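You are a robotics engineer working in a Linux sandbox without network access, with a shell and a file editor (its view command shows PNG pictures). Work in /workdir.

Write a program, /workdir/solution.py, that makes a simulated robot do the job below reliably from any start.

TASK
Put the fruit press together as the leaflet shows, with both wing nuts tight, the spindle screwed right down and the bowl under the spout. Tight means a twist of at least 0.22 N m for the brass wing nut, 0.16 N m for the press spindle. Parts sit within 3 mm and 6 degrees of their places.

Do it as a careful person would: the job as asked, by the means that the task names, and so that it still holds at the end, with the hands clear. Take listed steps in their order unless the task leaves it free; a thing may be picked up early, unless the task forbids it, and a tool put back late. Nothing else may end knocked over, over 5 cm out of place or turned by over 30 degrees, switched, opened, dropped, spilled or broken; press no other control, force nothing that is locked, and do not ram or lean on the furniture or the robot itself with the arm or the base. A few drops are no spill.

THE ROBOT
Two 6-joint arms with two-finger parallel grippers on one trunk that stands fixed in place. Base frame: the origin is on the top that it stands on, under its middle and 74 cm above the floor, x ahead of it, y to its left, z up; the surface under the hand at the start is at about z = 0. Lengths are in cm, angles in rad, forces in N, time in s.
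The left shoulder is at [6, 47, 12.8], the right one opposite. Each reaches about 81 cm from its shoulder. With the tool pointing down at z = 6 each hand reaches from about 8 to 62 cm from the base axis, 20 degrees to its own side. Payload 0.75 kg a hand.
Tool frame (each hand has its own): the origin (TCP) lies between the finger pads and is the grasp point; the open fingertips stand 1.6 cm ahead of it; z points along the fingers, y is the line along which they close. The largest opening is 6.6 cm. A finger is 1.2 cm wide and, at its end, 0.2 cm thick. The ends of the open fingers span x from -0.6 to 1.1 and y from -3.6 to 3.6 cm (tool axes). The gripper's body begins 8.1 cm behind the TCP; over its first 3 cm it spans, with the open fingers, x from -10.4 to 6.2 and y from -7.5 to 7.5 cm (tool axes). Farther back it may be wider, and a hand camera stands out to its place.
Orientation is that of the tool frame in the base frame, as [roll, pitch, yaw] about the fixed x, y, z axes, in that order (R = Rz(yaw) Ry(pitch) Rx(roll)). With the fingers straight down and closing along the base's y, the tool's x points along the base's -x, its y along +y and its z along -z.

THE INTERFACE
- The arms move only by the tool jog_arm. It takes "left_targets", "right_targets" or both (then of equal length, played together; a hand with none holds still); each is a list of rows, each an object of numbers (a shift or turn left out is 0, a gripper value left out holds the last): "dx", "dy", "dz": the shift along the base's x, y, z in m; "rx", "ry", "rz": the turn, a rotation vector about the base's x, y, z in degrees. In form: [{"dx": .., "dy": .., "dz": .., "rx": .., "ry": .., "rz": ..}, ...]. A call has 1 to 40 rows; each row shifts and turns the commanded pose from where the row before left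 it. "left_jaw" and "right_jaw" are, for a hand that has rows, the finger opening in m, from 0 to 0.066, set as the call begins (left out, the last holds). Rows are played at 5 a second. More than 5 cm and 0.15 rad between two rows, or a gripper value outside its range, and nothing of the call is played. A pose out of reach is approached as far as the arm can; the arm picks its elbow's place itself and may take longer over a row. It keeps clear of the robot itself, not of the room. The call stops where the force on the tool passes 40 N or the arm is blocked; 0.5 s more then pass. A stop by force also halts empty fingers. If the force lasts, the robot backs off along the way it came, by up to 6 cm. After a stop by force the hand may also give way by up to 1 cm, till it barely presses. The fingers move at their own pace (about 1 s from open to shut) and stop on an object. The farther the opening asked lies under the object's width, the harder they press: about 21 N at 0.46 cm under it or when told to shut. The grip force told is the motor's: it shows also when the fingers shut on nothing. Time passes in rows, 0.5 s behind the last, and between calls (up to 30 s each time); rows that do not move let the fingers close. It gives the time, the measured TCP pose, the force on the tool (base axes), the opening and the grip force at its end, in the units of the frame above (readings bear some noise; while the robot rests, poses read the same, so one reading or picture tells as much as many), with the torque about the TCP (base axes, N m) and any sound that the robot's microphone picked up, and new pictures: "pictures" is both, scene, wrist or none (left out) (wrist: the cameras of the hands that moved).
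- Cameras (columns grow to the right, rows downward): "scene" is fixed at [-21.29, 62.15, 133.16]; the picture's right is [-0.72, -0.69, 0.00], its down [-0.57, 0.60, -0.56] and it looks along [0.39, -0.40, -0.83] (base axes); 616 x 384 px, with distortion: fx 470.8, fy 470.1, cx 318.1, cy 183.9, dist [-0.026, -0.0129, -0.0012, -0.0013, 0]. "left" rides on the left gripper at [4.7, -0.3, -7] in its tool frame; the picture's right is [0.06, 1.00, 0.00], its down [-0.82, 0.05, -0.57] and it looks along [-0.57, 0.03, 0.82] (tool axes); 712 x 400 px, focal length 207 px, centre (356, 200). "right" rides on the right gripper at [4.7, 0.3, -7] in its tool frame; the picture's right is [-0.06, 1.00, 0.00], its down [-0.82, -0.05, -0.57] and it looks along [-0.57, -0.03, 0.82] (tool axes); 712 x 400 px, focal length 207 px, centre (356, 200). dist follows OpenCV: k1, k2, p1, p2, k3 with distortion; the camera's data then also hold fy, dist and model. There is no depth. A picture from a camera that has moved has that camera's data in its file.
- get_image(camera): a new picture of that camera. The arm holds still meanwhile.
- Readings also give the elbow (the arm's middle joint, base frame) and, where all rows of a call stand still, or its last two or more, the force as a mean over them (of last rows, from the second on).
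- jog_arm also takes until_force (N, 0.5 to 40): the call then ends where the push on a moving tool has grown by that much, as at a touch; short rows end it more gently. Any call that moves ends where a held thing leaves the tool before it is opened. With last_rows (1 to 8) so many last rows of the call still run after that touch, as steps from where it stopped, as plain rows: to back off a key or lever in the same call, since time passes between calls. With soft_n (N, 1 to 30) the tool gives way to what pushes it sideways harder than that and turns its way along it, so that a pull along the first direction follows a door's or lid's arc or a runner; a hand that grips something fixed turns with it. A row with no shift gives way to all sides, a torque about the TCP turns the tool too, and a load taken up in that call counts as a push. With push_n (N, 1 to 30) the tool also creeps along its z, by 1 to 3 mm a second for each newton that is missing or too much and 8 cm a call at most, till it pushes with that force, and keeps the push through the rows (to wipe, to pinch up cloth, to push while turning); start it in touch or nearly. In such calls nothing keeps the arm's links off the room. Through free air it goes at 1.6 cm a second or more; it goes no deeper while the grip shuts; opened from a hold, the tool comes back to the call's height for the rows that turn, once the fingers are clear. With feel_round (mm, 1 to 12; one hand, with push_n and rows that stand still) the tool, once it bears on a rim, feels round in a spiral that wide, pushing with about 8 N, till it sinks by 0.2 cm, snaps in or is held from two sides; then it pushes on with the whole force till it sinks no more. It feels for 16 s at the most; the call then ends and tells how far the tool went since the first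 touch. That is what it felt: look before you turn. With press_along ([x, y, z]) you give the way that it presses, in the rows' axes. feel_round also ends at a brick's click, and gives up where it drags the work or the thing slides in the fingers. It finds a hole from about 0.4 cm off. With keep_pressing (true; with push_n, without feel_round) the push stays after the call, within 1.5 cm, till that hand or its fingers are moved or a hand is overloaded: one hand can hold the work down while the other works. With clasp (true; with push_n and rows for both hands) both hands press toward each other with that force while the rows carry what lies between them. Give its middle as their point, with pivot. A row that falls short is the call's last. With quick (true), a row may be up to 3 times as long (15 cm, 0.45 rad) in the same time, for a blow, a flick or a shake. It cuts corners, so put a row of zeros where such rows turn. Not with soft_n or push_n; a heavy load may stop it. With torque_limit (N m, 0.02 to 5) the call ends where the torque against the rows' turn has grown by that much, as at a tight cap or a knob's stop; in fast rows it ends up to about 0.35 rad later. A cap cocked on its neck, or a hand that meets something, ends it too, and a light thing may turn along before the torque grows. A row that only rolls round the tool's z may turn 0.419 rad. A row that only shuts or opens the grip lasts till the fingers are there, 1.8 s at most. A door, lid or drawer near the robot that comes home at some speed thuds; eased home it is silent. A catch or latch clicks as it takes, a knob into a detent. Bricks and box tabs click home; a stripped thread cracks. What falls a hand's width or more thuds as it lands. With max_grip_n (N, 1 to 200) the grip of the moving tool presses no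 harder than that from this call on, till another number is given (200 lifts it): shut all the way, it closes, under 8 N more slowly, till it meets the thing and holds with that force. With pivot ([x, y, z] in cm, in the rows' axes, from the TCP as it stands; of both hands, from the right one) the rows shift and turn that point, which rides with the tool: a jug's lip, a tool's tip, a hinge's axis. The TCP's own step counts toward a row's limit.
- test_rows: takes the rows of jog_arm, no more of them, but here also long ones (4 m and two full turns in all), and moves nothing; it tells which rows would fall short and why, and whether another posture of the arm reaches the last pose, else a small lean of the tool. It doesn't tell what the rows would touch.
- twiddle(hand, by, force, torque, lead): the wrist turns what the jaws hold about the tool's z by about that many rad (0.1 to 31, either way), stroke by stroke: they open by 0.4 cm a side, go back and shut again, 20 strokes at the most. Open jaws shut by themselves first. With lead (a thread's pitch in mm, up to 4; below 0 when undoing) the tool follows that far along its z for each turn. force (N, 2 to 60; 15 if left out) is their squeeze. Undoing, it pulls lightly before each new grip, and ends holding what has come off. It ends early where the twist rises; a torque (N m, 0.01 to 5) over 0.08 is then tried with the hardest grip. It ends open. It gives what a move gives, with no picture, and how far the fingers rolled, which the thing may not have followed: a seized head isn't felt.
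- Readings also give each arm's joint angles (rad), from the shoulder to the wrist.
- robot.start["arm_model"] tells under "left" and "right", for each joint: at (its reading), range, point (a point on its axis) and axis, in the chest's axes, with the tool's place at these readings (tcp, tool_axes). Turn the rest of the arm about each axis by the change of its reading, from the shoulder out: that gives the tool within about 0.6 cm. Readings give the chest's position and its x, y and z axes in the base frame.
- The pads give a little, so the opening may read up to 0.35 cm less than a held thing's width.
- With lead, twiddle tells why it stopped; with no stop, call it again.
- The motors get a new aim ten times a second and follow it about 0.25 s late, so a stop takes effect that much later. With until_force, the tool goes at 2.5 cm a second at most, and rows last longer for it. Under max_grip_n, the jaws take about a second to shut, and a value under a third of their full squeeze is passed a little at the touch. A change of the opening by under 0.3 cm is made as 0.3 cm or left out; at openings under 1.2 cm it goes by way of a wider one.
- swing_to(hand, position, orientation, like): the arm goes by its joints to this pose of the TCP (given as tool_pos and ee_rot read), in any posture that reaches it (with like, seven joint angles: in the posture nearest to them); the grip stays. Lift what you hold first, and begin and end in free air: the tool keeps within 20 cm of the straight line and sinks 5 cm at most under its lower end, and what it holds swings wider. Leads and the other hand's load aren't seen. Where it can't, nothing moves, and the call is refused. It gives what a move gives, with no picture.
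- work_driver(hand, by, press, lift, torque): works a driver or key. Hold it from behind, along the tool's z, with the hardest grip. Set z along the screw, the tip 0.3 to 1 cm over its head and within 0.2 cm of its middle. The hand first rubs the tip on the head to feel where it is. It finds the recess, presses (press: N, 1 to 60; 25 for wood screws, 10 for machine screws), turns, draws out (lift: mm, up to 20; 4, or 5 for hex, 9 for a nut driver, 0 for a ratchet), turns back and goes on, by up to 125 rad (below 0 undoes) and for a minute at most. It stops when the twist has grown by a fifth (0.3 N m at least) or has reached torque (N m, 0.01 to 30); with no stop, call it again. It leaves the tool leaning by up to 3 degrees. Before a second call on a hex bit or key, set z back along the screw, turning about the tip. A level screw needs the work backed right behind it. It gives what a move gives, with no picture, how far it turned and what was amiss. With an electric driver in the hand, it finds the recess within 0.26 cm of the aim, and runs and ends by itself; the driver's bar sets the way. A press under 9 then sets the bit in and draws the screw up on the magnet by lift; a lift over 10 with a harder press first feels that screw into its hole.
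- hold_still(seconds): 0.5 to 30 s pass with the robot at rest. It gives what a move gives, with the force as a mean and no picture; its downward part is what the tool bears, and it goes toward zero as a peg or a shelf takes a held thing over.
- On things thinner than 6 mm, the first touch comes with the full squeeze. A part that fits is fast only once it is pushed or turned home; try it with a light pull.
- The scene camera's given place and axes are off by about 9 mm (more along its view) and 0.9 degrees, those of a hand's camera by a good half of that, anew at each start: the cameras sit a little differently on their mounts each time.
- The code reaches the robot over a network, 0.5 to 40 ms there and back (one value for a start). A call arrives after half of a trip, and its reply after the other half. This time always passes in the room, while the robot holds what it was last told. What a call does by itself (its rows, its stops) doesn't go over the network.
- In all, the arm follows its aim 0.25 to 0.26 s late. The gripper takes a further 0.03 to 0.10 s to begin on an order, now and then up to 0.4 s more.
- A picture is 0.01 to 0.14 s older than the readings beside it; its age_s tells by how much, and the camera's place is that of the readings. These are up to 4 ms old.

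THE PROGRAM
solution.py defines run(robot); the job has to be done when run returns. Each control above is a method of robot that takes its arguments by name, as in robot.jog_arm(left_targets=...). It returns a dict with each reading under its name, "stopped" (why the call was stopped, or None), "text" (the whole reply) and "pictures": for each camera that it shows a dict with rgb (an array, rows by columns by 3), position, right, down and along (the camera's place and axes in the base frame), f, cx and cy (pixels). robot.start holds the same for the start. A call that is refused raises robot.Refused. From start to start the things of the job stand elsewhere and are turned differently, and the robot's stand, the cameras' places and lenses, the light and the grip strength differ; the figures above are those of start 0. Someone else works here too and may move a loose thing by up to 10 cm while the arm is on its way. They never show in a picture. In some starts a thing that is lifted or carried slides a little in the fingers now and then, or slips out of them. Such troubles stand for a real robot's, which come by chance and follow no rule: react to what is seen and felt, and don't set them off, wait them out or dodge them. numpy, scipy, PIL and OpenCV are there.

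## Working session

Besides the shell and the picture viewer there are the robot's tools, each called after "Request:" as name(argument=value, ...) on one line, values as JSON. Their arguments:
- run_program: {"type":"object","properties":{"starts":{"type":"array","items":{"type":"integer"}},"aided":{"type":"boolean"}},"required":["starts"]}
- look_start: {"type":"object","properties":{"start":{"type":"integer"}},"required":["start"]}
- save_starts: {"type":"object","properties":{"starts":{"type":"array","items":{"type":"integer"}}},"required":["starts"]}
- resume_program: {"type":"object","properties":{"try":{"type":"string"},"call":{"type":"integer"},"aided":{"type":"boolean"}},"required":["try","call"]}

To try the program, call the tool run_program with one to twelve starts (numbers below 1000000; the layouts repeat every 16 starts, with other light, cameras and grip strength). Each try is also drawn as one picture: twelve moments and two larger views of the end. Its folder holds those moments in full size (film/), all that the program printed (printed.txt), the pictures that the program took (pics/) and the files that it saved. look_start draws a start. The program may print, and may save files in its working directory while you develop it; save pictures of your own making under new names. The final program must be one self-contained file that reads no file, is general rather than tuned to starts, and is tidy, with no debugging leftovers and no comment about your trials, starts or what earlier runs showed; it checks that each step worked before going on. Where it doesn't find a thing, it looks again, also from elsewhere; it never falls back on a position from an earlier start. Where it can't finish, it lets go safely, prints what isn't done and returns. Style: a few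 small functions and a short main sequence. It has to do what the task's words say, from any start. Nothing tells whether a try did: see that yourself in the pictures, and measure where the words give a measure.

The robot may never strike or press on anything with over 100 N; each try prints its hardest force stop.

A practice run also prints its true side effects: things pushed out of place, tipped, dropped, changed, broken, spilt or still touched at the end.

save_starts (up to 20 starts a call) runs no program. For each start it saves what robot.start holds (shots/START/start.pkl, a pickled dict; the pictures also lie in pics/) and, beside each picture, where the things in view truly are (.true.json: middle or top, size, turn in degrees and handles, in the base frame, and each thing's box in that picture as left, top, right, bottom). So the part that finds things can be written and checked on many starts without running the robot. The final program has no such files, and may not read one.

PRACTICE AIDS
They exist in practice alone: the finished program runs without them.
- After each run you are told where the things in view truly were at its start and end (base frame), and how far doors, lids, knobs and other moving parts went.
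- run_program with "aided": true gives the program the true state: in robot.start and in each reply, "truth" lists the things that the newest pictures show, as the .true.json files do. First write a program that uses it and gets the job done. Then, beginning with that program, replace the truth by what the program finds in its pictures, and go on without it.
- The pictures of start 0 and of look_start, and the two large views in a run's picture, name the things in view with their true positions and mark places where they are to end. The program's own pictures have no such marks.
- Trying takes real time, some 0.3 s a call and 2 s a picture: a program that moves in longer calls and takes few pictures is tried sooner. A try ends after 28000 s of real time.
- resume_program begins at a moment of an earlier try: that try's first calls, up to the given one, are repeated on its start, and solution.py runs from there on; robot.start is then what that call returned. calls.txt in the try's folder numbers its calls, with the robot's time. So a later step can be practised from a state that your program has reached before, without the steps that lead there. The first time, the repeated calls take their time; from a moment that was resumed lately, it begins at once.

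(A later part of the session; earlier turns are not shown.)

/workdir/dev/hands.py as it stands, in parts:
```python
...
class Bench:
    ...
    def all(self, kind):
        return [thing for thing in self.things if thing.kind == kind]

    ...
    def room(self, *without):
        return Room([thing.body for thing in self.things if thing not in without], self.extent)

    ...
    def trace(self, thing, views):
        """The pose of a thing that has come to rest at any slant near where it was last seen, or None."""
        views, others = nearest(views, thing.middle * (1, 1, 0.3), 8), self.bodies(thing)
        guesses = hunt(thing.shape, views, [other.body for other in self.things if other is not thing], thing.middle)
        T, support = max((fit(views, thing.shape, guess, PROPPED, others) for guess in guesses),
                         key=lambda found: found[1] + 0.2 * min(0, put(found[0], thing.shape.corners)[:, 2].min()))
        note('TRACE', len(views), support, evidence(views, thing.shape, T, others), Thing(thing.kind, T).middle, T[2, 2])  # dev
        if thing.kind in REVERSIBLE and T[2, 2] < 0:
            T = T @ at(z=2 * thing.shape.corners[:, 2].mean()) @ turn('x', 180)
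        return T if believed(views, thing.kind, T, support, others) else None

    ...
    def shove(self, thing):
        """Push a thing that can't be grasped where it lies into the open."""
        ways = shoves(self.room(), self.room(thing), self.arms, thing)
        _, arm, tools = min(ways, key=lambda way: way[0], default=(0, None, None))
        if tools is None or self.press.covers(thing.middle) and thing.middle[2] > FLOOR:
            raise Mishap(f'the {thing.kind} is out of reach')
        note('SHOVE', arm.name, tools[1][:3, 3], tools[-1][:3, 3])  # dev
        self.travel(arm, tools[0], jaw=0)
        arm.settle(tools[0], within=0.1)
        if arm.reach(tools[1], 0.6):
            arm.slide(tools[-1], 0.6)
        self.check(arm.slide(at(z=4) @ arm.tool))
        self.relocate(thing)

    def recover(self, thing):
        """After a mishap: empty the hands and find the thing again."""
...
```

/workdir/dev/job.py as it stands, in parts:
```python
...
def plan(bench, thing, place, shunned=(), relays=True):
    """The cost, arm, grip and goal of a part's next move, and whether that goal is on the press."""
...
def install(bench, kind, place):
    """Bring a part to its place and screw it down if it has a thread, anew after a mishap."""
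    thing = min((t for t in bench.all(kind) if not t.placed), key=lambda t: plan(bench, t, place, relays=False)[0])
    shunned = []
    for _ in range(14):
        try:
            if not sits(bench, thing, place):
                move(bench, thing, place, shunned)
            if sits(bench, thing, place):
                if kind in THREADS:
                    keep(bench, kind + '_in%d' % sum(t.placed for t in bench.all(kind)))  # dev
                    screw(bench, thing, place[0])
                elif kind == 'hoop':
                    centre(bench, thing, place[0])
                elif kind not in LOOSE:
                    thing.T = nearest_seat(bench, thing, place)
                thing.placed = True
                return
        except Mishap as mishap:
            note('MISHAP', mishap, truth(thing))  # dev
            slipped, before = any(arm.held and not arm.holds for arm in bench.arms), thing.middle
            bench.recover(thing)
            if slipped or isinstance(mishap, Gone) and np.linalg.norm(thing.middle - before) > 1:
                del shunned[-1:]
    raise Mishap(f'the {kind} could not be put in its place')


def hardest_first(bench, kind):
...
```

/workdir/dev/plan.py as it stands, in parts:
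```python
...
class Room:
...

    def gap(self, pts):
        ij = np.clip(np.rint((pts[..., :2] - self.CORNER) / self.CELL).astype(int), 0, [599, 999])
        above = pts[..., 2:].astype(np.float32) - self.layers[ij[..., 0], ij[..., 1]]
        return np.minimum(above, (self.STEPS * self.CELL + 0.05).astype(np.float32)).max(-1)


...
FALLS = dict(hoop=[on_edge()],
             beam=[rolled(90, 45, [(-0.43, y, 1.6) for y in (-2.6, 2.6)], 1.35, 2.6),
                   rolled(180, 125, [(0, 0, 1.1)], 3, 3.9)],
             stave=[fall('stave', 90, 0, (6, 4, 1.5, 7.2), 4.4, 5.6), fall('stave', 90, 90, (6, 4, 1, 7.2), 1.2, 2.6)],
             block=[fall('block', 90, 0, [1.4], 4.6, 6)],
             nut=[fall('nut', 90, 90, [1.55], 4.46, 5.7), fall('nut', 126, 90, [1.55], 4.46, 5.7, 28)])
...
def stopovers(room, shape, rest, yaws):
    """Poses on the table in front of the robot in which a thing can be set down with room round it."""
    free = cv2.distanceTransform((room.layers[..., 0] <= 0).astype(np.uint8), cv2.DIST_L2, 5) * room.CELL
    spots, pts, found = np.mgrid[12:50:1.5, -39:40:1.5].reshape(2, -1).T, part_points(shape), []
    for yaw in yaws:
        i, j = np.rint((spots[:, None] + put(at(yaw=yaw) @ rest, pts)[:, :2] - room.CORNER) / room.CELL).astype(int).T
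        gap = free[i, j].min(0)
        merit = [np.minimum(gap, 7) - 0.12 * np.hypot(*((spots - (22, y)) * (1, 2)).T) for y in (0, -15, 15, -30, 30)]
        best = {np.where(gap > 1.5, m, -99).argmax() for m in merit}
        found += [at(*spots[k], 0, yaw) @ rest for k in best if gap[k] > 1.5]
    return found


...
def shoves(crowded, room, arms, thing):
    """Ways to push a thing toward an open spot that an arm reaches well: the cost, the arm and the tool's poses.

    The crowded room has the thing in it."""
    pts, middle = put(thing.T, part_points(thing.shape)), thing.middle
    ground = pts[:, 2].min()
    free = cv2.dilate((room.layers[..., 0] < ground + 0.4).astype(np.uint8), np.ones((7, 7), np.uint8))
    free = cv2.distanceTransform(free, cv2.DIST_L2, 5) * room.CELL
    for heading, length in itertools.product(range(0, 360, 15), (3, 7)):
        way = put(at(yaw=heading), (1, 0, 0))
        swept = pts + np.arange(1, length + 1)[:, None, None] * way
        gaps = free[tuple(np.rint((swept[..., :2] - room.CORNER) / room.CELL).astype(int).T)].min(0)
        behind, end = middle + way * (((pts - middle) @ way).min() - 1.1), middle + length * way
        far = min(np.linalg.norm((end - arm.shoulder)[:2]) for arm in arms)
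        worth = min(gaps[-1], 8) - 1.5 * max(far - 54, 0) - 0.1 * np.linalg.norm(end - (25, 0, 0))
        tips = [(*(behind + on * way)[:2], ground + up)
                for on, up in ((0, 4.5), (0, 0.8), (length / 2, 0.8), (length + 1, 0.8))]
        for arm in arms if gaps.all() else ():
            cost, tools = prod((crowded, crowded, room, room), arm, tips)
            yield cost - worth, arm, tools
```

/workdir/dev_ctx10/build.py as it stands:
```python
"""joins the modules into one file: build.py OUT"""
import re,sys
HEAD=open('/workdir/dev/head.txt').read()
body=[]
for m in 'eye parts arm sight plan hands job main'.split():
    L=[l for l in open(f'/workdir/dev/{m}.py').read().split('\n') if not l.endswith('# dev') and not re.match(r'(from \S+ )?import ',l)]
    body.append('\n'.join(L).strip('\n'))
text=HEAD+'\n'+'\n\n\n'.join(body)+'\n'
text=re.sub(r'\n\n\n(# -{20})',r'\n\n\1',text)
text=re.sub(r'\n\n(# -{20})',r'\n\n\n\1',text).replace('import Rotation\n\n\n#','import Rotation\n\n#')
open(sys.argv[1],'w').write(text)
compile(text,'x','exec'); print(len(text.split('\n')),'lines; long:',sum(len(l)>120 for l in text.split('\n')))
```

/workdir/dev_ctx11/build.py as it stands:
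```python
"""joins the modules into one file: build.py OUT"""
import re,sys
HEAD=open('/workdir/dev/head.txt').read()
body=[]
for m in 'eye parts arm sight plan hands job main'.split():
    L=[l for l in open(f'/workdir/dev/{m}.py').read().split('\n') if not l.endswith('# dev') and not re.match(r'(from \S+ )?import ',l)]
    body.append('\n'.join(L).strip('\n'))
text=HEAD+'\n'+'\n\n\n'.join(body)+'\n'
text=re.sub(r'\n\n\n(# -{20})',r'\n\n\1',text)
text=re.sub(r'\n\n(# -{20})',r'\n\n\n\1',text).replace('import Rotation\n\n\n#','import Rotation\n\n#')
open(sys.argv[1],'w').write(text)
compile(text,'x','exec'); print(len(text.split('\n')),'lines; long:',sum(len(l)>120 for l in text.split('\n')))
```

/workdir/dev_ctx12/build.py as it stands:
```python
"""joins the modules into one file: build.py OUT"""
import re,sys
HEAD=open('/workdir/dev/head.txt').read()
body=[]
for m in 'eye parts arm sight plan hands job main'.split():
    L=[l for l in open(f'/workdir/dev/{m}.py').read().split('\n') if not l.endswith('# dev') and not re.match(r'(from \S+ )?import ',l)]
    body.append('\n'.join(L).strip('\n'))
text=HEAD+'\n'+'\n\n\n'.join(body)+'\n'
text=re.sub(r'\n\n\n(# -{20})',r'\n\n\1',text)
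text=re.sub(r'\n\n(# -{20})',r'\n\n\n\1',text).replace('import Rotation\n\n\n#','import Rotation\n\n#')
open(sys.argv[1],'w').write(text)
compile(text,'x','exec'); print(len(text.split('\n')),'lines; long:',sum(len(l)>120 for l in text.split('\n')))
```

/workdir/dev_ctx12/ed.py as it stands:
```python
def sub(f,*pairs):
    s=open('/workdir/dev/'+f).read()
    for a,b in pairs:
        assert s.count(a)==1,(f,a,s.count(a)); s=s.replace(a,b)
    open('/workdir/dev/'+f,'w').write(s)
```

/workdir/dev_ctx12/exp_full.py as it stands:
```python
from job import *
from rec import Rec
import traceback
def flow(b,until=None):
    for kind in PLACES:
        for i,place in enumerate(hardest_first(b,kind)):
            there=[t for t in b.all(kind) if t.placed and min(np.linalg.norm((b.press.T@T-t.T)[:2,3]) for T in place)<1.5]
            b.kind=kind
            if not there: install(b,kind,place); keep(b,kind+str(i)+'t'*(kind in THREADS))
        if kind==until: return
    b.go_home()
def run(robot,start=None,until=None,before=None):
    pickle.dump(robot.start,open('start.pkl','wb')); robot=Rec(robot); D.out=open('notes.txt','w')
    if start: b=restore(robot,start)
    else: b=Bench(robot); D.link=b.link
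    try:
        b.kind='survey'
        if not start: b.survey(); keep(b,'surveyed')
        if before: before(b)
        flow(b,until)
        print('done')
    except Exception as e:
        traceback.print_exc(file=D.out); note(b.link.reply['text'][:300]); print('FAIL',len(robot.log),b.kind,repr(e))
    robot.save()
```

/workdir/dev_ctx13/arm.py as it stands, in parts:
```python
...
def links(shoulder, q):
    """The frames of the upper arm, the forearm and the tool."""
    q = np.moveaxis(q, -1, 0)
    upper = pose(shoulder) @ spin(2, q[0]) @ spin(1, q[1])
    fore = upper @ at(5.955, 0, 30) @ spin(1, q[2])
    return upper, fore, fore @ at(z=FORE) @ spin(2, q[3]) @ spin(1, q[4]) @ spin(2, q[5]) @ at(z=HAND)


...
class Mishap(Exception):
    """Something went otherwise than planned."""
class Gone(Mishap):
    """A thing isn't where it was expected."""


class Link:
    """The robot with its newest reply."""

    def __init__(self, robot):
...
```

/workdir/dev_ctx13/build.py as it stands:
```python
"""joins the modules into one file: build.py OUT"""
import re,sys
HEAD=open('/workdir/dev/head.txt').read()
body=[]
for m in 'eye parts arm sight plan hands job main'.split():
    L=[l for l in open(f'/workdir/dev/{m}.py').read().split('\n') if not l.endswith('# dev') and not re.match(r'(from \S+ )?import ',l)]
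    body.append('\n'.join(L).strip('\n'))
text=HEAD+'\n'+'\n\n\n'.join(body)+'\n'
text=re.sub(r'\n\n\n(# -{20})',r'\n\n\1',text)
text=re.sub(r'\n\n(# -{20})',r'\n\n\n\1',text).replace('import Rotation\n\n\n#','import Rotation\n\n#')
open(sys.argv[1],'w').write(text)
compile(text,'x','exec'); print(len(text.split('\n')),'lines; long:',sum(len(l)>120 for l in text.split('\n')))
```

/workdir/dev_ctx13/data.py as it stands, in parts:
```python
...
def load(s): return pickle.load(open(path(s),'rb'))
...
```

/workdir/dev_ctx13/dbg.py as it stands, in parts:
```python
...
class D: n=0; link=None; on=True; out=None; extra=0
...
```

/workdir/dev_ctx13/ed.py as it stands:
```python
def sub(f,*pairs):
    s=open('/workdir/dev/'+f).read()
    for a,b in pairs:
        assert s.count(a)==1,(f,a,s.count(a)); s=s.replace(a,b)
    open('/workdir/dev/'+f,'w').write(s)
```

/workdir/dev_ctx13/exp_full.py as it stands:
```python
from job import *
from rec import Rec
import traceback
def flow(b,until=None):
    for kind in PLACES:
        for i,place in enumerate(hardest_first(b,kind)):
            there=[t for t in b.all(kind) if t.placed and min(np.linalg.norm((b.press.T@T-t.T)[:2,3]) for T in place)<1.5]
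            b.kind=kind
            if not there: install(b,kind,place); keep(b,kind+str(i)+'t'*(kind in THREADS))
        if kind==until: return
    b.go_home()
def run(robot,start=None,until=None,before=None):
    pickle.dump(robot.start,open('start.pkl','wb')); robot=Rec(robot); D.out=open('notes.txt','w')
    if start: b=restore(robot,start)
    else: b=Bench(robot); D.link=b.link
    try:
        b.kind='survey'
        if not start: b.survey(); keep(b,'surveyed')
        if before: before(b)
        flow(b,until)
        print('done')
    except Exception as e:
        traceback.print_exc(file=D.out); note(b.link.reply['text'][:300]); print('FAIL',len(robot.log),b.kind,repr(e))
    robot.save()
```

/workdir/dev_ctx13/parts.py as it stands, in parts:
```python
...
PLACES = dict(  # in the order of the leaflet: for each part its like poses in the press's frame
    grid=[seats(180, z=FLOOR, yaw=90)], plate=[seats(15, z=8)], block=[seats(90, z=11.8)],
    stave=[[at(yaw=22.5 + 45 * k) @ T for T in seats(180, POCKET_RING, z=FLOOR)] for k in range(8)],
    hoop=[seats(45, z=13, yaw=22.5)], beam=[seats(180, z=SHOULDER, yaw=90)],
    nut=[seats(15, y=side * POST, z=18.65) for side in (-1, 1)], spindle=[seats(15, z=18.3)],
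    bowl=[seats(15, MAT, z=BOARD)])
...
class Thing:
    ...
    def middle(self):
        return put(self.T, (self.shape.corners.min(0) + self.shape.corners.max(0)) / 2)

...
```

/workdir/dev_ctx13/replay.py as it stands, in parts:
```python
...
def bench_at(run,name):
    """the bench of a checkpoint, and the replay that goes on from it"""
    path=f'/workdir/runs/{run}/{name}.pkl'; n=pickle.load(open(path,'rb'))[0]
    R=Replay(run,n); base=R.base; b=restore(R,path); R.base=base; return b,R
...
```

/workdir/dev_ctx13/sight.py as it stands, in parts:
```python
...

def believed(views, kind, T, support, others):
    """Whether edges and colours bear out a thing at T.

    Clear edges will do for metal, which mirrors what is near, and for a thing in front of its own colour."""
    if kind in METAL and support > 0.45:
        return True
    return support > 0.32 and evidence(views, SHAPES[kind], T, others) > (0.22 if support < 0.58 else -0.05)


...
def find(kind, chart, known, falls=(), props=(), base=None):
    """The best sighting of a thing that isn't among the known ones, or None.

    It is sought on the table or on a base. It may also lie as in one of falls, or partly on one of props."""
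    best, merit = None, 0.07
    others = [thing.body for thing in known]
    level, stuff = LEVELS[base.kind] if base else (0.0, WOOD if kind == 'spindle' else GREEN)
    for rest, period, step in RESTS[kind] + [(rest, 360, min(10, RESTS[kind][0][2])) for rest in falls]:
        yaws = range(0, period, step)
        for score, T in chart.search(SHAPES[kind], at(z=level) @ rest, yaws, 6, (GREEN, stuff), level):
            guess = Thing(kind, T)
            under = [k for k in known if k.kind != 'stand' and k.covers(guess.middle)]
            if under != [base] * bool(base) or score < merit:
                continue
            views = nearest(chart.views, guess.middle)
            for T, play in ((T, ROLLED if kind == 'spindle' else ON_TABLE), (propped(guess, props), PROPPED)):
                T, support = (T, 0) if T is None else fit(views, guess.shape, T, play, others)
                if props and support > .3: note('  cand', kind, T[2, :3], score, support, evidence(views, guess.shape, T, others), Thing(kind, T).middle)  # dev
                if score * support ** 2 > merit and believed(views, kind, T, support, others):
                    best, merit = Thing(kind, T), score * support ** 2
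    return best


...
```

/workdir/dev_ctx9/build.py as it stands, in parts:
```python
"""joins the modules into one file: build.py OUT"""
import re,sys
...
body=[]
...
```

```bash
cd /workdir/runs; grep -A1 "TRACE" */notes.txt | grep -v "^--" | cut -c1-170; ls /workdir/dev/*.py | xargs grep -l "trace" 
```

```text
050_start114/notes.txt:[374] TRACE 8 0.52 0.58 [42.79  6.1   9.03] 0.45
050_start114/notes.txt-[374] RELOCATE hoop [42.79  6.1   9.03] t63 T [43.4  5.9  9. ] y68 t63 f-1.1
054_start133/notes.txt:[519] TRACE 8 0.53 0.66 [43.2  -1.81 12.91] 0.82
054_start133/notes.txt-[519] RELOCATE hoop [43.2  -1.81 12.91] t35 T [43.1 -1.8 12.9] y22 t35 f6.0
054_start136/notes.txt:[580] TRACE 8 0.65 0.81 [ 53.56 -44.49   1.79] -0.05
054_start136/notes.txt-[580] RELOCATE stave [ 53.56 -44.49   1.79] t87 T [ 54.1 -44.5   1.5] y5 t89 f0.0
054_start136/notes.txt:[623] TRACE 8 0.65 0.86 [ 53.64 -44.54   1.69] 0.03
054_start136/notes.txt-[623] RELOCATE stave [ 53.64 -44.54   1.69] t88 T [ 54.1 -44.5   1.5] y5 t89 f0.0
054_start136/notes.txt:[694] TRACE 8 0.62 0.4 [41.89 21.57  1.54] 0.0
054_start136/notes.txt-[694] RELOCATE stave [41.89 21.57  1.54] t89 T [43.6 -3.7 10.4] y-112 t0 f6.4
054_start136/notes.txt:[760] TRACE 8 0.59 0.26 [39.64 -6.78 12.08] 0.51
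054_start136/notes.txt-[760] RELOCATE stave [39.64 -6.78 12.08] t59 T [38.4 -3.7 10.4] y112 t0 f6.4
054_start136/notes.txt:[851] TRACE 8 0.49 0.17 [41.9  21.53  1.69] 0.0
054_start136/notes.txt-[851] RELOCATE stave LOST T [38.4 -3.7 10.4] y112 t0 f6.4
/workdir/dev/exp_full.py
/workdir/dev/hands.py
/workdir/dev/x2.py
```

```bash
cd /workdir/dev; cp -r /workdir/dev /workdir/dev_ctx14_start; cat > /tmp/e1.py <<'E'
from ed import sub
sub('sight.py',
 ("def believed(views, kind, T, support, others):","def believed(views, kind, T, support, others, least=-0.05):"),
 ("> (0.22 if support < 0.58 else -0.05)","> max(least, 0.22 if support < 0.58 else -1)"),
 ("""                if score * support ** 2 > merit and believed(views, kind, T, support, others):
""","""                buried = Thing(kind, T).middle[2] < level
                if score * support ** 2 > merit and not buried and believed(views, kind, T, support, others):
"""))
sub('hands.py',
 ("return T if believed(views, thing.kind, T, support, others) else None","return T if believed(views, thing.kind, T, support, others, 0.45) else None"),
 ("raise Mishap(f'the {thing.kind} is out of reach')","raise Beyond(f'the {thing.kind} is out of reach')"))
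sub('arm.py',
 ('''    """A thing isn't where it was expected."""
''','''    """A thing isn't where it was expected."""


class Beyond(Mishap):
    """A thing lies where it can be neither grasped nor pushed."""
'''))
sub('job.py',
 ("""            bench.recover(thing)
            if slipped or isinstance(mishap, Gone) and np.linalg.norm(thing.middle - before) > 1:
""","""            bench.recover(thing)
            moved = np.linalg.norm(thing.middle - before) > 1
            if isinstance(mishap, Beyond) and not moved:
                raise
            if slipped or isinstance(mishap, Gone) and moved:
"""))
sub('plan.py',
 ("""    free = cv2.distanceTransform(free, cv2.DIST_L2, 5) * room.CELL
    for heading, length in itertools.product(range(0, 360, 15), (3, 7)):
        way = put(at(yaw=heading), (1, 0, 0))
        swept = pts + np.arange(1, length + 1)[:, None, None] * way
        gaps = free[tuple(np.rint((swept[..., :2] - room.CORNER) / room.CELL).astype(int).T)].min(0)
""","""    free = cv2.distanceTransform(free, cv2.DIST_L2, 5) * room.CELL
    unpropped = pts[free[room.cells(pts)] > 0.5]
    for heading, length in itertools.product(range(0, 360, 15), (3, 7)):
        way = put(at(yaw=heading), (1, 0, 0))
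        gaps = free[room.cells(unpropped + np.arange(1, length + 1)[:, None, None] * way)].min(1, initial=8)
"""),
 ("""    def gap(self, pts):
        ij = np.clip(np.rint((pts[..., :2] - self.CORNER) / self.CELL).astype(int), 0, [599, 999])
        above = pts[..., 2:].astype(np.float32) - self.layers[ij[..., 0], ij[..., 1]]
""","""    def cells(self, pts):
        ij = np.clip(np.rint((pts[..., :2] - self.CORNER) / self.CELL).astype(int), 0, [599, 999])
        return ij[..., 0], ij[..., 1]

    def gap(self, pts):
        above = pts[..., 2:].astype(np.float32) - self.layers[self.cells(pts)]
"""),
 ("""        i, j = np.rint((spots[:, None] + put(at(yaw=yaw) @ rest, pts)[:, :2] - room.CORNER) / room.CELL).astype(int).T
        gap = free[i, j].min(0)
""","""        gap = free[room.cells(spots[:, None] + put(at(yaw=yaw) @ rest, pts)[:, :2])].min(1)
"""))
E
cp /tmp/e1.py e1_.py; python e1_.py; cat > x3.py <<'E'
from replay import *
D.on=False
b,R=bench_at('054_start136','stave6')
st=b.all('stave')[-1]
st.T=pickle.load(open('/tmp/st136.pkl','rb'))
ways=sorted(shoves(b.room(),b.room(st),b.arms,st),key=lambda w:w[0])
for c,a,t in ways[:8]: print(round(c,2),a.name,None if t is None else (t[1][:3,3].round(1),t[-1][:3,3].round(1),t[1][:3,2].round(2)))
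place=PLACES['stave'][5]
flat=FALLS['stave'][0].rest
for x,y in ((53.3,-37.5),(53.3,-30),(53.3,-23),(53.3,-20),(53,-52),(53,-58)):
    st.T=at(x,y,0,90)@flat
    c=plan(b,st,place)[0]
    ways=sorted(shoves(b.room(),b.room(st),b.arms,st),key=lambda w:w[0])
    print(x,y,c,[(round(c,2),a.name,None if t is None else (t[-1][:3,3]-t[1][:3,3]).round(1)) for c,a,t in ways[:2]])
E
time python x3.py
```

```text
5.36 right (array([ 52.9, -49.8,   2.3]), array([ 52.9, -41.8,   2.3]), array([ 0.47,  0.17, -0.87]))
5.48 right (array([ 52.9, -49.8,   2.3]), array([ 52.9, -45.8,   2.3]), array([ 0.47,  0.17, -0.87]))
6.15 right (array([ 53.3, -38.9,   2.3]), array([ 53.3, -42.9,   2.3]), array([ 0.25, -0.43, -0.87]))
inf left None
inf left None
inf left None
53.3 -37.5 inf [(np.float64(3.93), 'right', array([0., 8., 0.])), (np.float64(3.94), 'right', array([-1. ,  3.9,  0. ]))]
53.3 -30 inf [(np.float64(3.25), 'right', array([0., 8., 0.])), (np.float64(3.51), 'right', array([0., 4., 0.]))]
53.3 -23 inf [(np.float64(3.07), 'right', array([-1. ,  3.9,  0. ])), (np.float64(3.54), 'right', array([0., 4., 0.]))]
53.3 -20 inf [(np.float64(5.08), 'right', array([-1. ,  3.9,  0. ])), (np.float64(5.8), 'right', array([0., 4., 0.]))]
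53 -52 inf [(np.float64(inf), 'left', None), (np.float64(inf), 'right', None)]
53 -58 inf [(np.float64(6.72), 'right', array([-1. , -3.9,  0. ])), (np.float64(inf), 'left', None)]
real	0m11.613s
user	0m11.625s
sys	0m0.176s
```

```bash
cd /workdir/dev; cp /tmp/st136.pkl /workdir/dev/st136.pkl; cat > exp.py <<'E'
import exp_full
from job import *
def before(b):
    for a in b.arms:
        a.held=None; a.slack=np.zeros(6); a.aim=links(a.shoulder,a.q+DROOP)[2]
    b.all('stave')[-1].T=pickle.load(open('/workdir/dev/st136.pkl','rb'))
def run(robot):
    exp_full.run(robot,'/workdir/runs/054_start136/stave6.pkl','stave',before)
E
sed -n '578,583p' ../runs/054_start136/calls.txt
```

```text
578 1202.2 s jog_arm
579 1206.2 s jog_arm
580 1208.0 s jog_arm
581 1230.3 s jog_arm
582 1231.0 s jog_arm
583 1233.5 s jog_arm
```

Request:
resume_program(try="054_start136", call=580, aided=true)

```text
start 136: the program ran to its end; ended at 1240 s after 12 calls; force stops 0; side effects: none; picture: runs/055_start136/film.png
truly, at the start (base frame, cm): press stave middle [37.8, 20.8, 4.6], turned -87.0 degrees; press stave middle [38.0, 16.9, 4.6], turned -87.0 degrees; press stave middle [38.2, 12.9, 4.6], turned -87.0 degrees; press stave middle [38.4, 8.9, 4.6], turned -87.0 degrees; press stave middle [44.4, 21.2, 4.6], turned -87.0 degrees; press stave middle [44.6, 17.2, 4.6], turned -87.0 degrees; press stave middle [44.8, 13.2, 4.6], turned -87.0 degrees; press stave middle [45.0, 9.2, 4.6], turned -87.0 degrees; press hoop middle [55.1, 36.4, 0.9], turned -22.0 degrees; drain grid middle [19.3, 26.4, 0.8], turned -139.0 degrees; pressing plate middle [16.7, -27.7, 1.9], turned 45.0 degrees; packing block middle [32.2, -69.8, 1.2], turned 92.0 degrees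; cross beam middle [50.7, -39.5, 1.1], turned -85.0 degrees; cider bowl middle [28.6, -44.0, 1.7], turned 179.0 degrees; brass wing nut middle [34.7, -53.7, 1.1], turned -133.0 degrees; brass wing nut middle [51.9, -67.4, 1.1], turned 87.0 degrees
truly, at the end (base frame, cm): press stave middle [54.2, -36.8, 1.3], turned 3.0 degrees; press stave middle [34.7, -7.5, 10.4], turned 157.0 degrees; press stave middle [38.4, -3.7, 10.4], turned 112.0 degrees; press stave middle [47.2, -7.4, 10.4], turned 22.0 degrees; press stave middle [34.7, -12.7, 10.4], turned -158.0 degrees; press stave middle [47.3, -12.6, 10.4], turned 157.0 degrees; press stave middle [43.6, -16.3, 10.4], turned 112.0 degrees; press stave middle [43.6, -3.7, 10.4], turned -112.0 degrees; press hoop middle [55.1, 36.4, 0.9], turned -22.0 degrees; drain grid middle [41.0, -10.0, 7.2], turned -90.0 degrees; pressing plate middle [41.0, -10.0, 9.9], turned 48.0 degrees; packing block middle [41.0, -10.0, 13.0], turned 90.0 degrees; cross beam middle [50.5, -39.3, 1.1], turned -84.0 degrees; cider bowl middle [28.6, -44.0, 1.7], turned 179.0 degrees; brass wing nut middle [34.7, -53.7, 1.1], turned -133.0 degrees; brass wing nut middle [51.9, -67.4, 1.1], turned 87.0 degrees
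FAIL 13 stave TypeError("'NoneType' object is not subscriptable")
```

```bash
cat /workdir/runs/055_start136/notes.txt | cut -c1-200; cat /workdir/dev/rec.py
```

```text
[497] PLAN stave inf left 4.4 tilt 20 [22.5  30.   -0.12] up1.0 False
[497] SHOVE right [ 52.94 -49.81   2.33] [ 52.94 -41.81   2.33]
[497] travel right [2.7, 1.2] 20
[505] travel right [0.9, 2.7] 21
[507] travel right [3.1] 8
[509] REFIT stave 5 0.0 0.0 [-161.9  613.3   -9.3  -23.7  112.5 -117.5] T [ 54.2 -36.8   1.3] y3 t89 f0.0
Traceback (most recent call last):
  File "/workdir/dev/exp_full.py", line 20, in run
    flow(b,until)
    ~~~~^^^^^^^^^
  File "/workdir/dev/exp_full.py", line 9, in flow
    if not there: install(b,kind,place); keep(b,kind+str(i)+'t'*(kind in THREADS))
                  ~~~~~~~^^^^^^^^^^^^^^
  File "/workdir/dev/job.py", line 198, in install
    move(bench, thing, place, shunned)
    ~~~~^^^^^^^^^^^^^^^^^^^^^^^^^^^^^^
  File "/workdir/dev/job.py", line 176, in move
    bench.shove(thing)
    ~~~~~~~~~~~^^^^^^^
  File "/workdir/dev/hands.py", line 349, in shove
    self.relocate(thing)
    ~~~~~~~~~~~~~^^^^^^^
  File "/workdir/dev/hands.py", line 144, in relocate
    T = self.seek(thing, views, (x - 24, x + 24), (y - 24, y + 24))
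  File "/workdir/dev/hands.py", line 123, in seek
    found = find(thing.kind, chart, others, falls, others, base)
  File "/workdir/dev/sight.py", line 239, in find
    buried = Thing(kind, T).middle[2] < level
             ^^^^^^^^^^^^^^^^^^^^^
  File "/workdir/dev/parts.py", line 110, in middle
    return put(self.T, (self.shape.corners.min(0) + self.shape.corners.max(0)) / 2)
  File "/workdir/dev/eye.py", line 30, in put
    return np.asarray(pts, float) @ T[:3, :3].T + T[:3, 3]
                                    ~^^^^^^^^
TypeError: 'NoneType' object is not subscriptable
[509] t: 1240.3
left_tool_pos: [23.93, 49.12, 29.8]
left_ee_rot: [3.131, 0.039, 3.126]
left_force: [0.9, -0.7, 0.6]
left_mean force: [-0.12, 0.03, -0.15]
left_ft_torque: [0.04, 0.0, 0.01]
left_gripper_width: 6.6
left_finger_force: 0.0
left_joint angles: [-0.112, -0.579, 0.0, 1.859, -0.005, 1.824, -0.131]

import pickle
from dbg import note
class Rec:
    """wraps the robot and keeps every reply"""
    def __init__(s,robot): s.r=robot; s.start=robot.start; s.Refused=robot.Refused; s.log=[('start',{},robot.start)]; s.base=0
    def __getattr__(s,n):
        def f(**kw):
            r=getattr(s.r,n)(**kw); s.log.append((n,kw,{k:v for k,v in r.items() if k!='pictures'}))
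            if r.get('stopped') or 'ound' in r['text'] or 'heard' in r['text']: note('!!',repr(r['text'][:r['text'].find('t: ')][:300]),r.get('stopped'),[l for l in r['text'].split('\n') if 'ound' in l or 'hear' in l])
            return r
        return f
    def save(s,name='log.pkl'): pickle.dump((s.base,s.log[1:]),open(name,'wb'))
```

```bash
cd /workdir/dev; cat > e2_.py <<'E'
from ed import sub
sub('sight.py',
 ("""                buried = Thing(kind, T).middle[2] < level
                if score * support ** 2 > merit and not buried and believed(views, kind, T, support, others):
""","""                if (score * support ** 2 > merit and Thing(kind, T).middle[2] > level
                        and believed(views, kind, T, support, others)):
"""))
E
python e2_.py; grep -n "def find" -A24 sight.py | tail -12
```

```text
243-
244-
245-class Surplus:
--
295:def find_leaflet(chart):
296-    """The pose of the leaflet's foot."""
297-    T = chart.search(SHAPES['sheet'], UPRIGHT, range(-30, 31, 2), 1)[0][1]
298-    views = nearest(chart.views, T[:3, 3], 5)
299-    fits = [fit(views, SHAPES['page'], T @ at(0, y), (1.5, 3, 0.001, 0.0001, 0.03, 0.06), pivot=T @ at(0, y),
300-                reaches=(20, 12, 6, 3)) for y in range(-12, 13, 4)]
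301-    T = max(fits, key=lambda found: found[1])[0]
302-    return at(*T[:2, 3], 0, yaw_of(T))
```

Request:
resume_program(try="054_start136", call=580, aided=true)

```text
start 136: the program ran to its end; ended at 1361 s after 58 calls; force stops 0; side effects: none; picture: runs/056_start136/film.png
truly, at the start (base frame, cm): press stave middle [37.8, 20.8, 4.6], turned -87.0 degrees; press stave middle [38.0, 16.9, 4.6], turned -87.0 degrees; press stave middle [38.2, 12.9, 4.6], turned -87.0 degrees; press stave middle [38.4, 8.9, 4.6], turned -87.0 degrees; press stave middle [44.4, 21.2, 4.6], turned -87.0 degrees; press stave middle [44.6, 17.2, 4.6], turned -87.0 degrees; press stave middle [44.8, 13.2, 4.6], turned -87.0 degrees; press stave middle [45.0, 9.2, 4.6], turned -87.0 degrees; press hoop middle [55.1, 36.4, 0.9], turned -22.0 degrees; drain grid middle [19.3, 26.4, 0.8], turned -139.0 degrees; pressing plate middle [16.7, -27.7, 1.9], turned 45.0 degrees; packing block middle [32.2, -69.8, 1.2], turned 92.0 degrees; cross beam middle [50.7, -39.5, 1.1], turned -85.0 degrees; cider bowl middle [28.6, -44.0, 1.7], turned 179.0 degrees; brass wing nut middle [34.7, -53.7, 1.1], turned -133.0 degrees; brass wing nut middle [51.9, -67.4, 1.1], turned 87.0 degrees
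truly, at the end (base frame, cm): press stave middle [54.1, -16.6, 0.6], turned 2.0 degrees; press stave middle [34.7, -7.5, 10.4], turned 157.0 degrees; press stave middle [38.4, -3.7, 10.4], turned 112.0 degrees; press stave middle [47.2, -7.4, 10.4], turned 22.0 degrees; press stave middle [34.7, -12.7, 10.4], turned -158.0 degrees; press stave middle [47.3, -12.6, 10.4], turned 157.0 degrees; press stave middle [43.6, -16.3, 10.4], turned 112.0 degrees; press stave middle [43.6, -3.7, 10.4], turned -112.0 degrees; press hoop middle [55.1, 36.4, 0.9], turned -22.0 degrees; pressing plate middle [41.0, -10.0, 9.9], turned 48.0 degrees; packing block middle [41.0, -10.0, 13.0], turned 90.0 degrees; cross beam middle [50.4, -39.3, 1.1], turned -84.0 degrees; cider bowl middle [28.6, -44.0, 1.7], turned 179.0 degrees; brass wing nut middle [34.7, -53.7, 1.1], turned -133.0 degrees; brass wing nut middle [51.9, -67.4, 1.1], turned 87.0 degrees; press spindle middle [46.3, -59.7, 1.1], turned 4.0 degrees
FAIL 59 stave Beyond('the stave is out of reach')
```

```bash
grep -v cand /workdir/runs/056_start136/notes.txt | cut -c1-160 | head -50; ls /workdir/runs/056_start136/o
```

```text
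[497] PLAN stave inf left 4.4 tilt 20 [22.5  30.   -0.12] up1.0 False
[497] SHOVE right [ 52.94 -49.81   2.33] [ 52.94 -41.81   2.33]
[497] travel right [2.7, 1.2] 20
[505] travel right [0.9, 2.7] 21
[507] travel right [3.1] 8
[509] REFIT stave 5 0.0 0.0 [-161.9  613.3   -9.3  -23.7  112.5 -117.5] T [ 54.1 -36.9   1.3] y1 t90 f0.0
[509] RELOCATE stave [ 53.6  -36.95   2.  ] t92 T [ 54.1 -36.9   1.3] y1 t90 f0.0
[509] PLAN stave inf left 4.4 tilt 17 [22.5  30.   -0.12] up1.0 False
[509] SHOVE right [ 53.23 -42.1    2.89] [ 53.23 -34.1    2.89]
[509] travel right [3.1, 1.2] 13
[517] travel right [1.2, 3.1] 13
[519] travel right [3.1] 8
[521] REFIT stave 5 0.0 0.0 [-162.2  617.4  -15.5   91.7  -10.9  -10.6] T [ 53.8 -29.8   0.6] y3 t90 f0.0
[521] RELOCATE stave [ 53.38 -29.91   0.6 ] t89 T [ 53.8 -29.8   0.6] y3 t90 f0.0
[521] PLAN stave inf left 4.4 tilt 0 [22.5  30.   -0.12] up1.0 False
[521] SHOVE right [ 53.08 -34.73   2.25] [ 53.08 -26.73   2.25]
[521] travel right [3.1, 1.2] 17
[526] travel right [0.9, 3.1] 25
[528] travel right [3.1] 8
[530] REFIT stave 5 0.0 0.0 [-161.7  547.    -0.    89.9    4.3    0.5] T [ 53.8 -22.6   0.6] y75 t90 f0.0
[530] RELOCATE stave [ 53.43 -22.72   0.6 ] t89 T [ 53.8 -22.6   0.6] y75 t90 f0.0
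[530] PLAN stave inf left 4.4 tilt 0 [22.5  30.   -0.12] up1.0 False
[530] SHOVE right [ 53.14 -28.06   2.25] [ 53.14 -24.06   2.25]
[530] travel right [2.8, 0.9] 15
[535] travel right [0.6] 27
[537] travel right [3.1] 8
[539] REFIT stave 5 0.24 -0.62 [-164.4  475.4   -0.    89.9    4.4    0.4] T [ 53.6 -19.4   0.6] y-24 t90 f0.0
[539] RELOCATE stave [ 53.3  -19.52   0.6 ] t89 T [ 53.6 -19.4   0.6] y-24 t90 f0.0
[539] PLAN stave inf left 4.4 tilt 0 [22.5  30.   -0.12] up1.0 False
[539] SHOVE right [ 51.69 -25.15   2.25] [ 52.72 -21.28   2.25]
[539] travel right [3.1, 2.8, 1.2] 20
[547] travel right [0.4] 38
[549] travel right [3.1] 8
[551] REFIT stave 5 0.14 -0.75 [-163.3  442.9    0.    89.7    5.4   -0.5] T [ 54.1 -16.6   0.6] y2 t90 f0.0
[551] RELOCATE stave [ 53.78 -16.69   0.6 ] t89 T [ 54.1 -16.6   0.6] y2 t90 f0.0
[551] PLAN stave inf left 4.4 tilt 0 [22.5  30.   -0.12] up1.0 False
[551] MISHAP the stave is out of reach T [ 54.1 -16.6   0.6] y2 t90 f0.0
[551] travel right [3.1] 8
[553] travel right [3.1] 8
[555] REFIT stave 5 0.14 -0.75 [-166.8  414.6   -0.    89.8    3.7    1.1] T [ 54.1 -16.6   0.6] y2 t90 f0.0
[555] RELOCATE stave [ 53.77 -16.69   0.6 ] t89 T [ 54.1 -16.6   0.6] y2 t90 f0.0
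Traceback (most recent call last):
  File "/workdir/dev/exp_full.py", line 20, in run
    flow(b,until)
    ~~~~^^^^^^^^^
  File "/workdir/dev/exp_full.py", line 9, in flow
    if not there: install(b,kind,place); keep(b,kind+str(i)+'t'*(kind in THREADS))
                  ~~~~~~~^^^^^^^^^^^^^^
  File "/workdir/dev/job.py", line 198, in install
    move(bench, thing, place, shunned)
0509_0.jpg
0509_1.jpg
0521_0.jpg
0521_1.jpg
0530_0.jpg
0530_1.jpg
0539_0.jpg
0539_1.jpg
0551_0.jpg
0551_1.jpg
0555_0.jpg
0555_1.jpg
```

```bash
cd /workdir/dev; echo "from exp_full import run" > exp.py; python build.py /workdir/solution.py; cd /workdir; cp solution.py built_ctx14_a.py; wc -l solution.py; grep -n "note(\|show(\|keep(\|truth\|open(\|pickle\|# dev" solution.py; python - <<'E'
import ast,builtins,symtable
src=open('/workdir/solution.py').read()
top=symtable.symtable(src,'s','exec')
glob={s.get_name() for s in top.get_symbols() if s.is_assigned() or s.is_imported() or s.is_namespace()}
used=set()
def walk(t):
    for s in t.get_symbols():
        if s.is_referenced() and (s.is_global() or t is top): used.add(s.get_name())
    for c in t.get_children(): walk(c)
walk(top)
print('undefined',[n for n in used if n not in glob and not hasattr(builtins,n)])
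print('unused',[n for n in glob if n not in used])
E
python -c "import solution"; head -30 solution.py; diff built_ctx13_a.py solution.py
```

```text
1946 lines; long: 0
1945 solution.py
undefined []
unused ['run', 'k']
"""Puts the fruit press together.

The hand cameras survey the table. Models of the parts are fitted to the edges in their pictures, which also gives
the errors of the arms' readings. Each part is then taken, lined up by sight and put in its place in the order of the
leaflet, and looked at again. The wing nuts and the spindle are turned by the open fingers, as by a fork, till their
twist stops the wrist. Lengths are in cm.
"""
import copy
import itertools
from collections import namedtuple

import cv2
import numpy as np
from scipy.optimize import least_squares, linprog
from scipy.sparse.csgraph import dijkstra
from scipy.spatial import Delaunay
from scipy.spatial.transform import Rotation

# ---------------------------------------------------------------- poses (4 x 4, cm)


def pose(p=(0, 0, 0), R=None):
    T = np.eye(4)
    T[:3, 3] = p
    if R is not None:
        T[:3, :3] = R
    return T


def turn(axis, deg):
509a510,513
> class Beyond(Mishap):
>     """A thing lies where it can be neither grasped nor pushed."""
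> 
> 
879c883
< def believed(views, kind, T, support, others):
---
> def believed(views, kind, T, support, others, least=-0.05):
885c889
<     return support > 0.32 and evidence(views, SHAPES[kind], T, others) > (0.22 if support < 0.58 else -0.05)
---
>     return support > 0.32 and evidence(views, SHAPES[kind], T, others) > max(least, 0.22 if support < 0.58 else -1)
936c940,941
<                 if score * support ** 2 > merit and believed(views, kind, T, support, others):
---
>                 if (score * support ** 2 > merit and Thing(kind, T).middle[2] > level
>                         and believed(views, kind, T, support, others)):
1021c1026
<     def gap(self, pts):
---
>     def cells(self, pts):
1023c1028,1031
<         above = pts[..., 2:].astype(np.float32) - self.layers[ij[..., 0], ij[..., 1]]
---
>         return ij[..., 0], ij[..., 1]
> 
>     def gap(self, pts):
>         above = pts[..., 2:].astype(np.float32) - self.layers[self.cells(pts)]
1136a1145
> DEEPER = dict(spindle=0.3)  # a round shank is safe only well between the fingers, their tips on the table
1212,1213c1221
<         i, j = np.rint((spots[:, None] + put(at(yaw=yaw) @ rest, pts)[:, :2] - room.CORNER) / room.CELL).astype(int).T
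<         gap = free[i, j].min(0)
---
>         gap = free[room.cells(spots[:, None] + put(at(yaw=yaw) @ rest, pts)[:, :2])].min(1)
1257a1266
>     unpropped = pts[free[room.cells(pts)] > 0.5]
1260,1261c1269
<         swept = pts + np.arange(1, length + 1)[:, None, None] * way
<         gaps = free[tuple(np.rint((swept[..., :2] - room.CORNER) / room.CELL).astype(int).T)].min(0)
---
>         gaps = free[room.cells(unpropped + np.arange(1, length + 1)[:, None, None] * way)].min(1, initial=8)
1403c1411
<         return T if believed(views, thing.kind, T, support, others) else None
---
>         return T if believed(views, thing.kind, T, support, others, 0.45) else None
1478c1486
<         T = at(z=max(0, (thing.T - seen)[2, 3])) @ seen @ grip.T
---
>         T = at(z=max(0, ((thing.T - seen) @ grip.T)[2, 3]) - DEEPER.get(thing.kind, 0)) @ seen @ grip.T
1542,1543c1550,1552
<             self.check(arm.slide(at(z=height) @ T @ inv(arm.grasp), 0.3))
<             if (arm.tool @ arm.grasp)[2, 3] - T[2, 3] > max(height, 0) + lag:
---
>             if (arm.tool @ arm.grasp - T)[2, 3] > height + 0.12:
>                 self.check(arm.slide(at(z=height) @ T @ inv(arm.grasp), 0.3))
>             if (arm.tool @ arm.grasp - T)[2, 3] > max(height, 0) + lag:
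1592c1601
<             raise Mishap(f'the {thing.kind} is out of reach')
---
>             raise Beyond(f'the {thing.kind} is out of reach')
1631c1640
< LOOSE = ('grid', 'plate', 'block', 'bowl')
---
> LOOSE = dict(grid=0.15, plate=0.2, block=0.2, bowl=0.2)  # how far off they may lie, as nothing holds them
1667c1676
<         if bench.lower(arm, T, (0.15, 0.06) if kind in LOOSE else heights, 0.5 if kind == 'nut' else 0.35):
---
>         if bench.lower(arm, T, (0.15, 0.1) if kind in LOOSE else heights, 0.5 if kind == 'nut' else 0.35):
1719c1728
<     aside, lean = (0.2, 0.09) if thing.kind in LOOSE else (0.7, 0.15)
---
>     aside, lean = (LOOSE[thing.kind], 0.09) if thing.kind in LOOSE else (0.7, 0.15)
1825c1834,1837
<             if slipped or isinstance(mishap, Gone) and np.linalg.norm(thing.middle - before) > 1:
---
>             moved = np.linalg.norm(thing.middle - before) > 1
>             if isinstance(mishap, Beyond) and not moved:
>                 raise
>             if slipped or isinstance(mishap, Gone) and moved:
```

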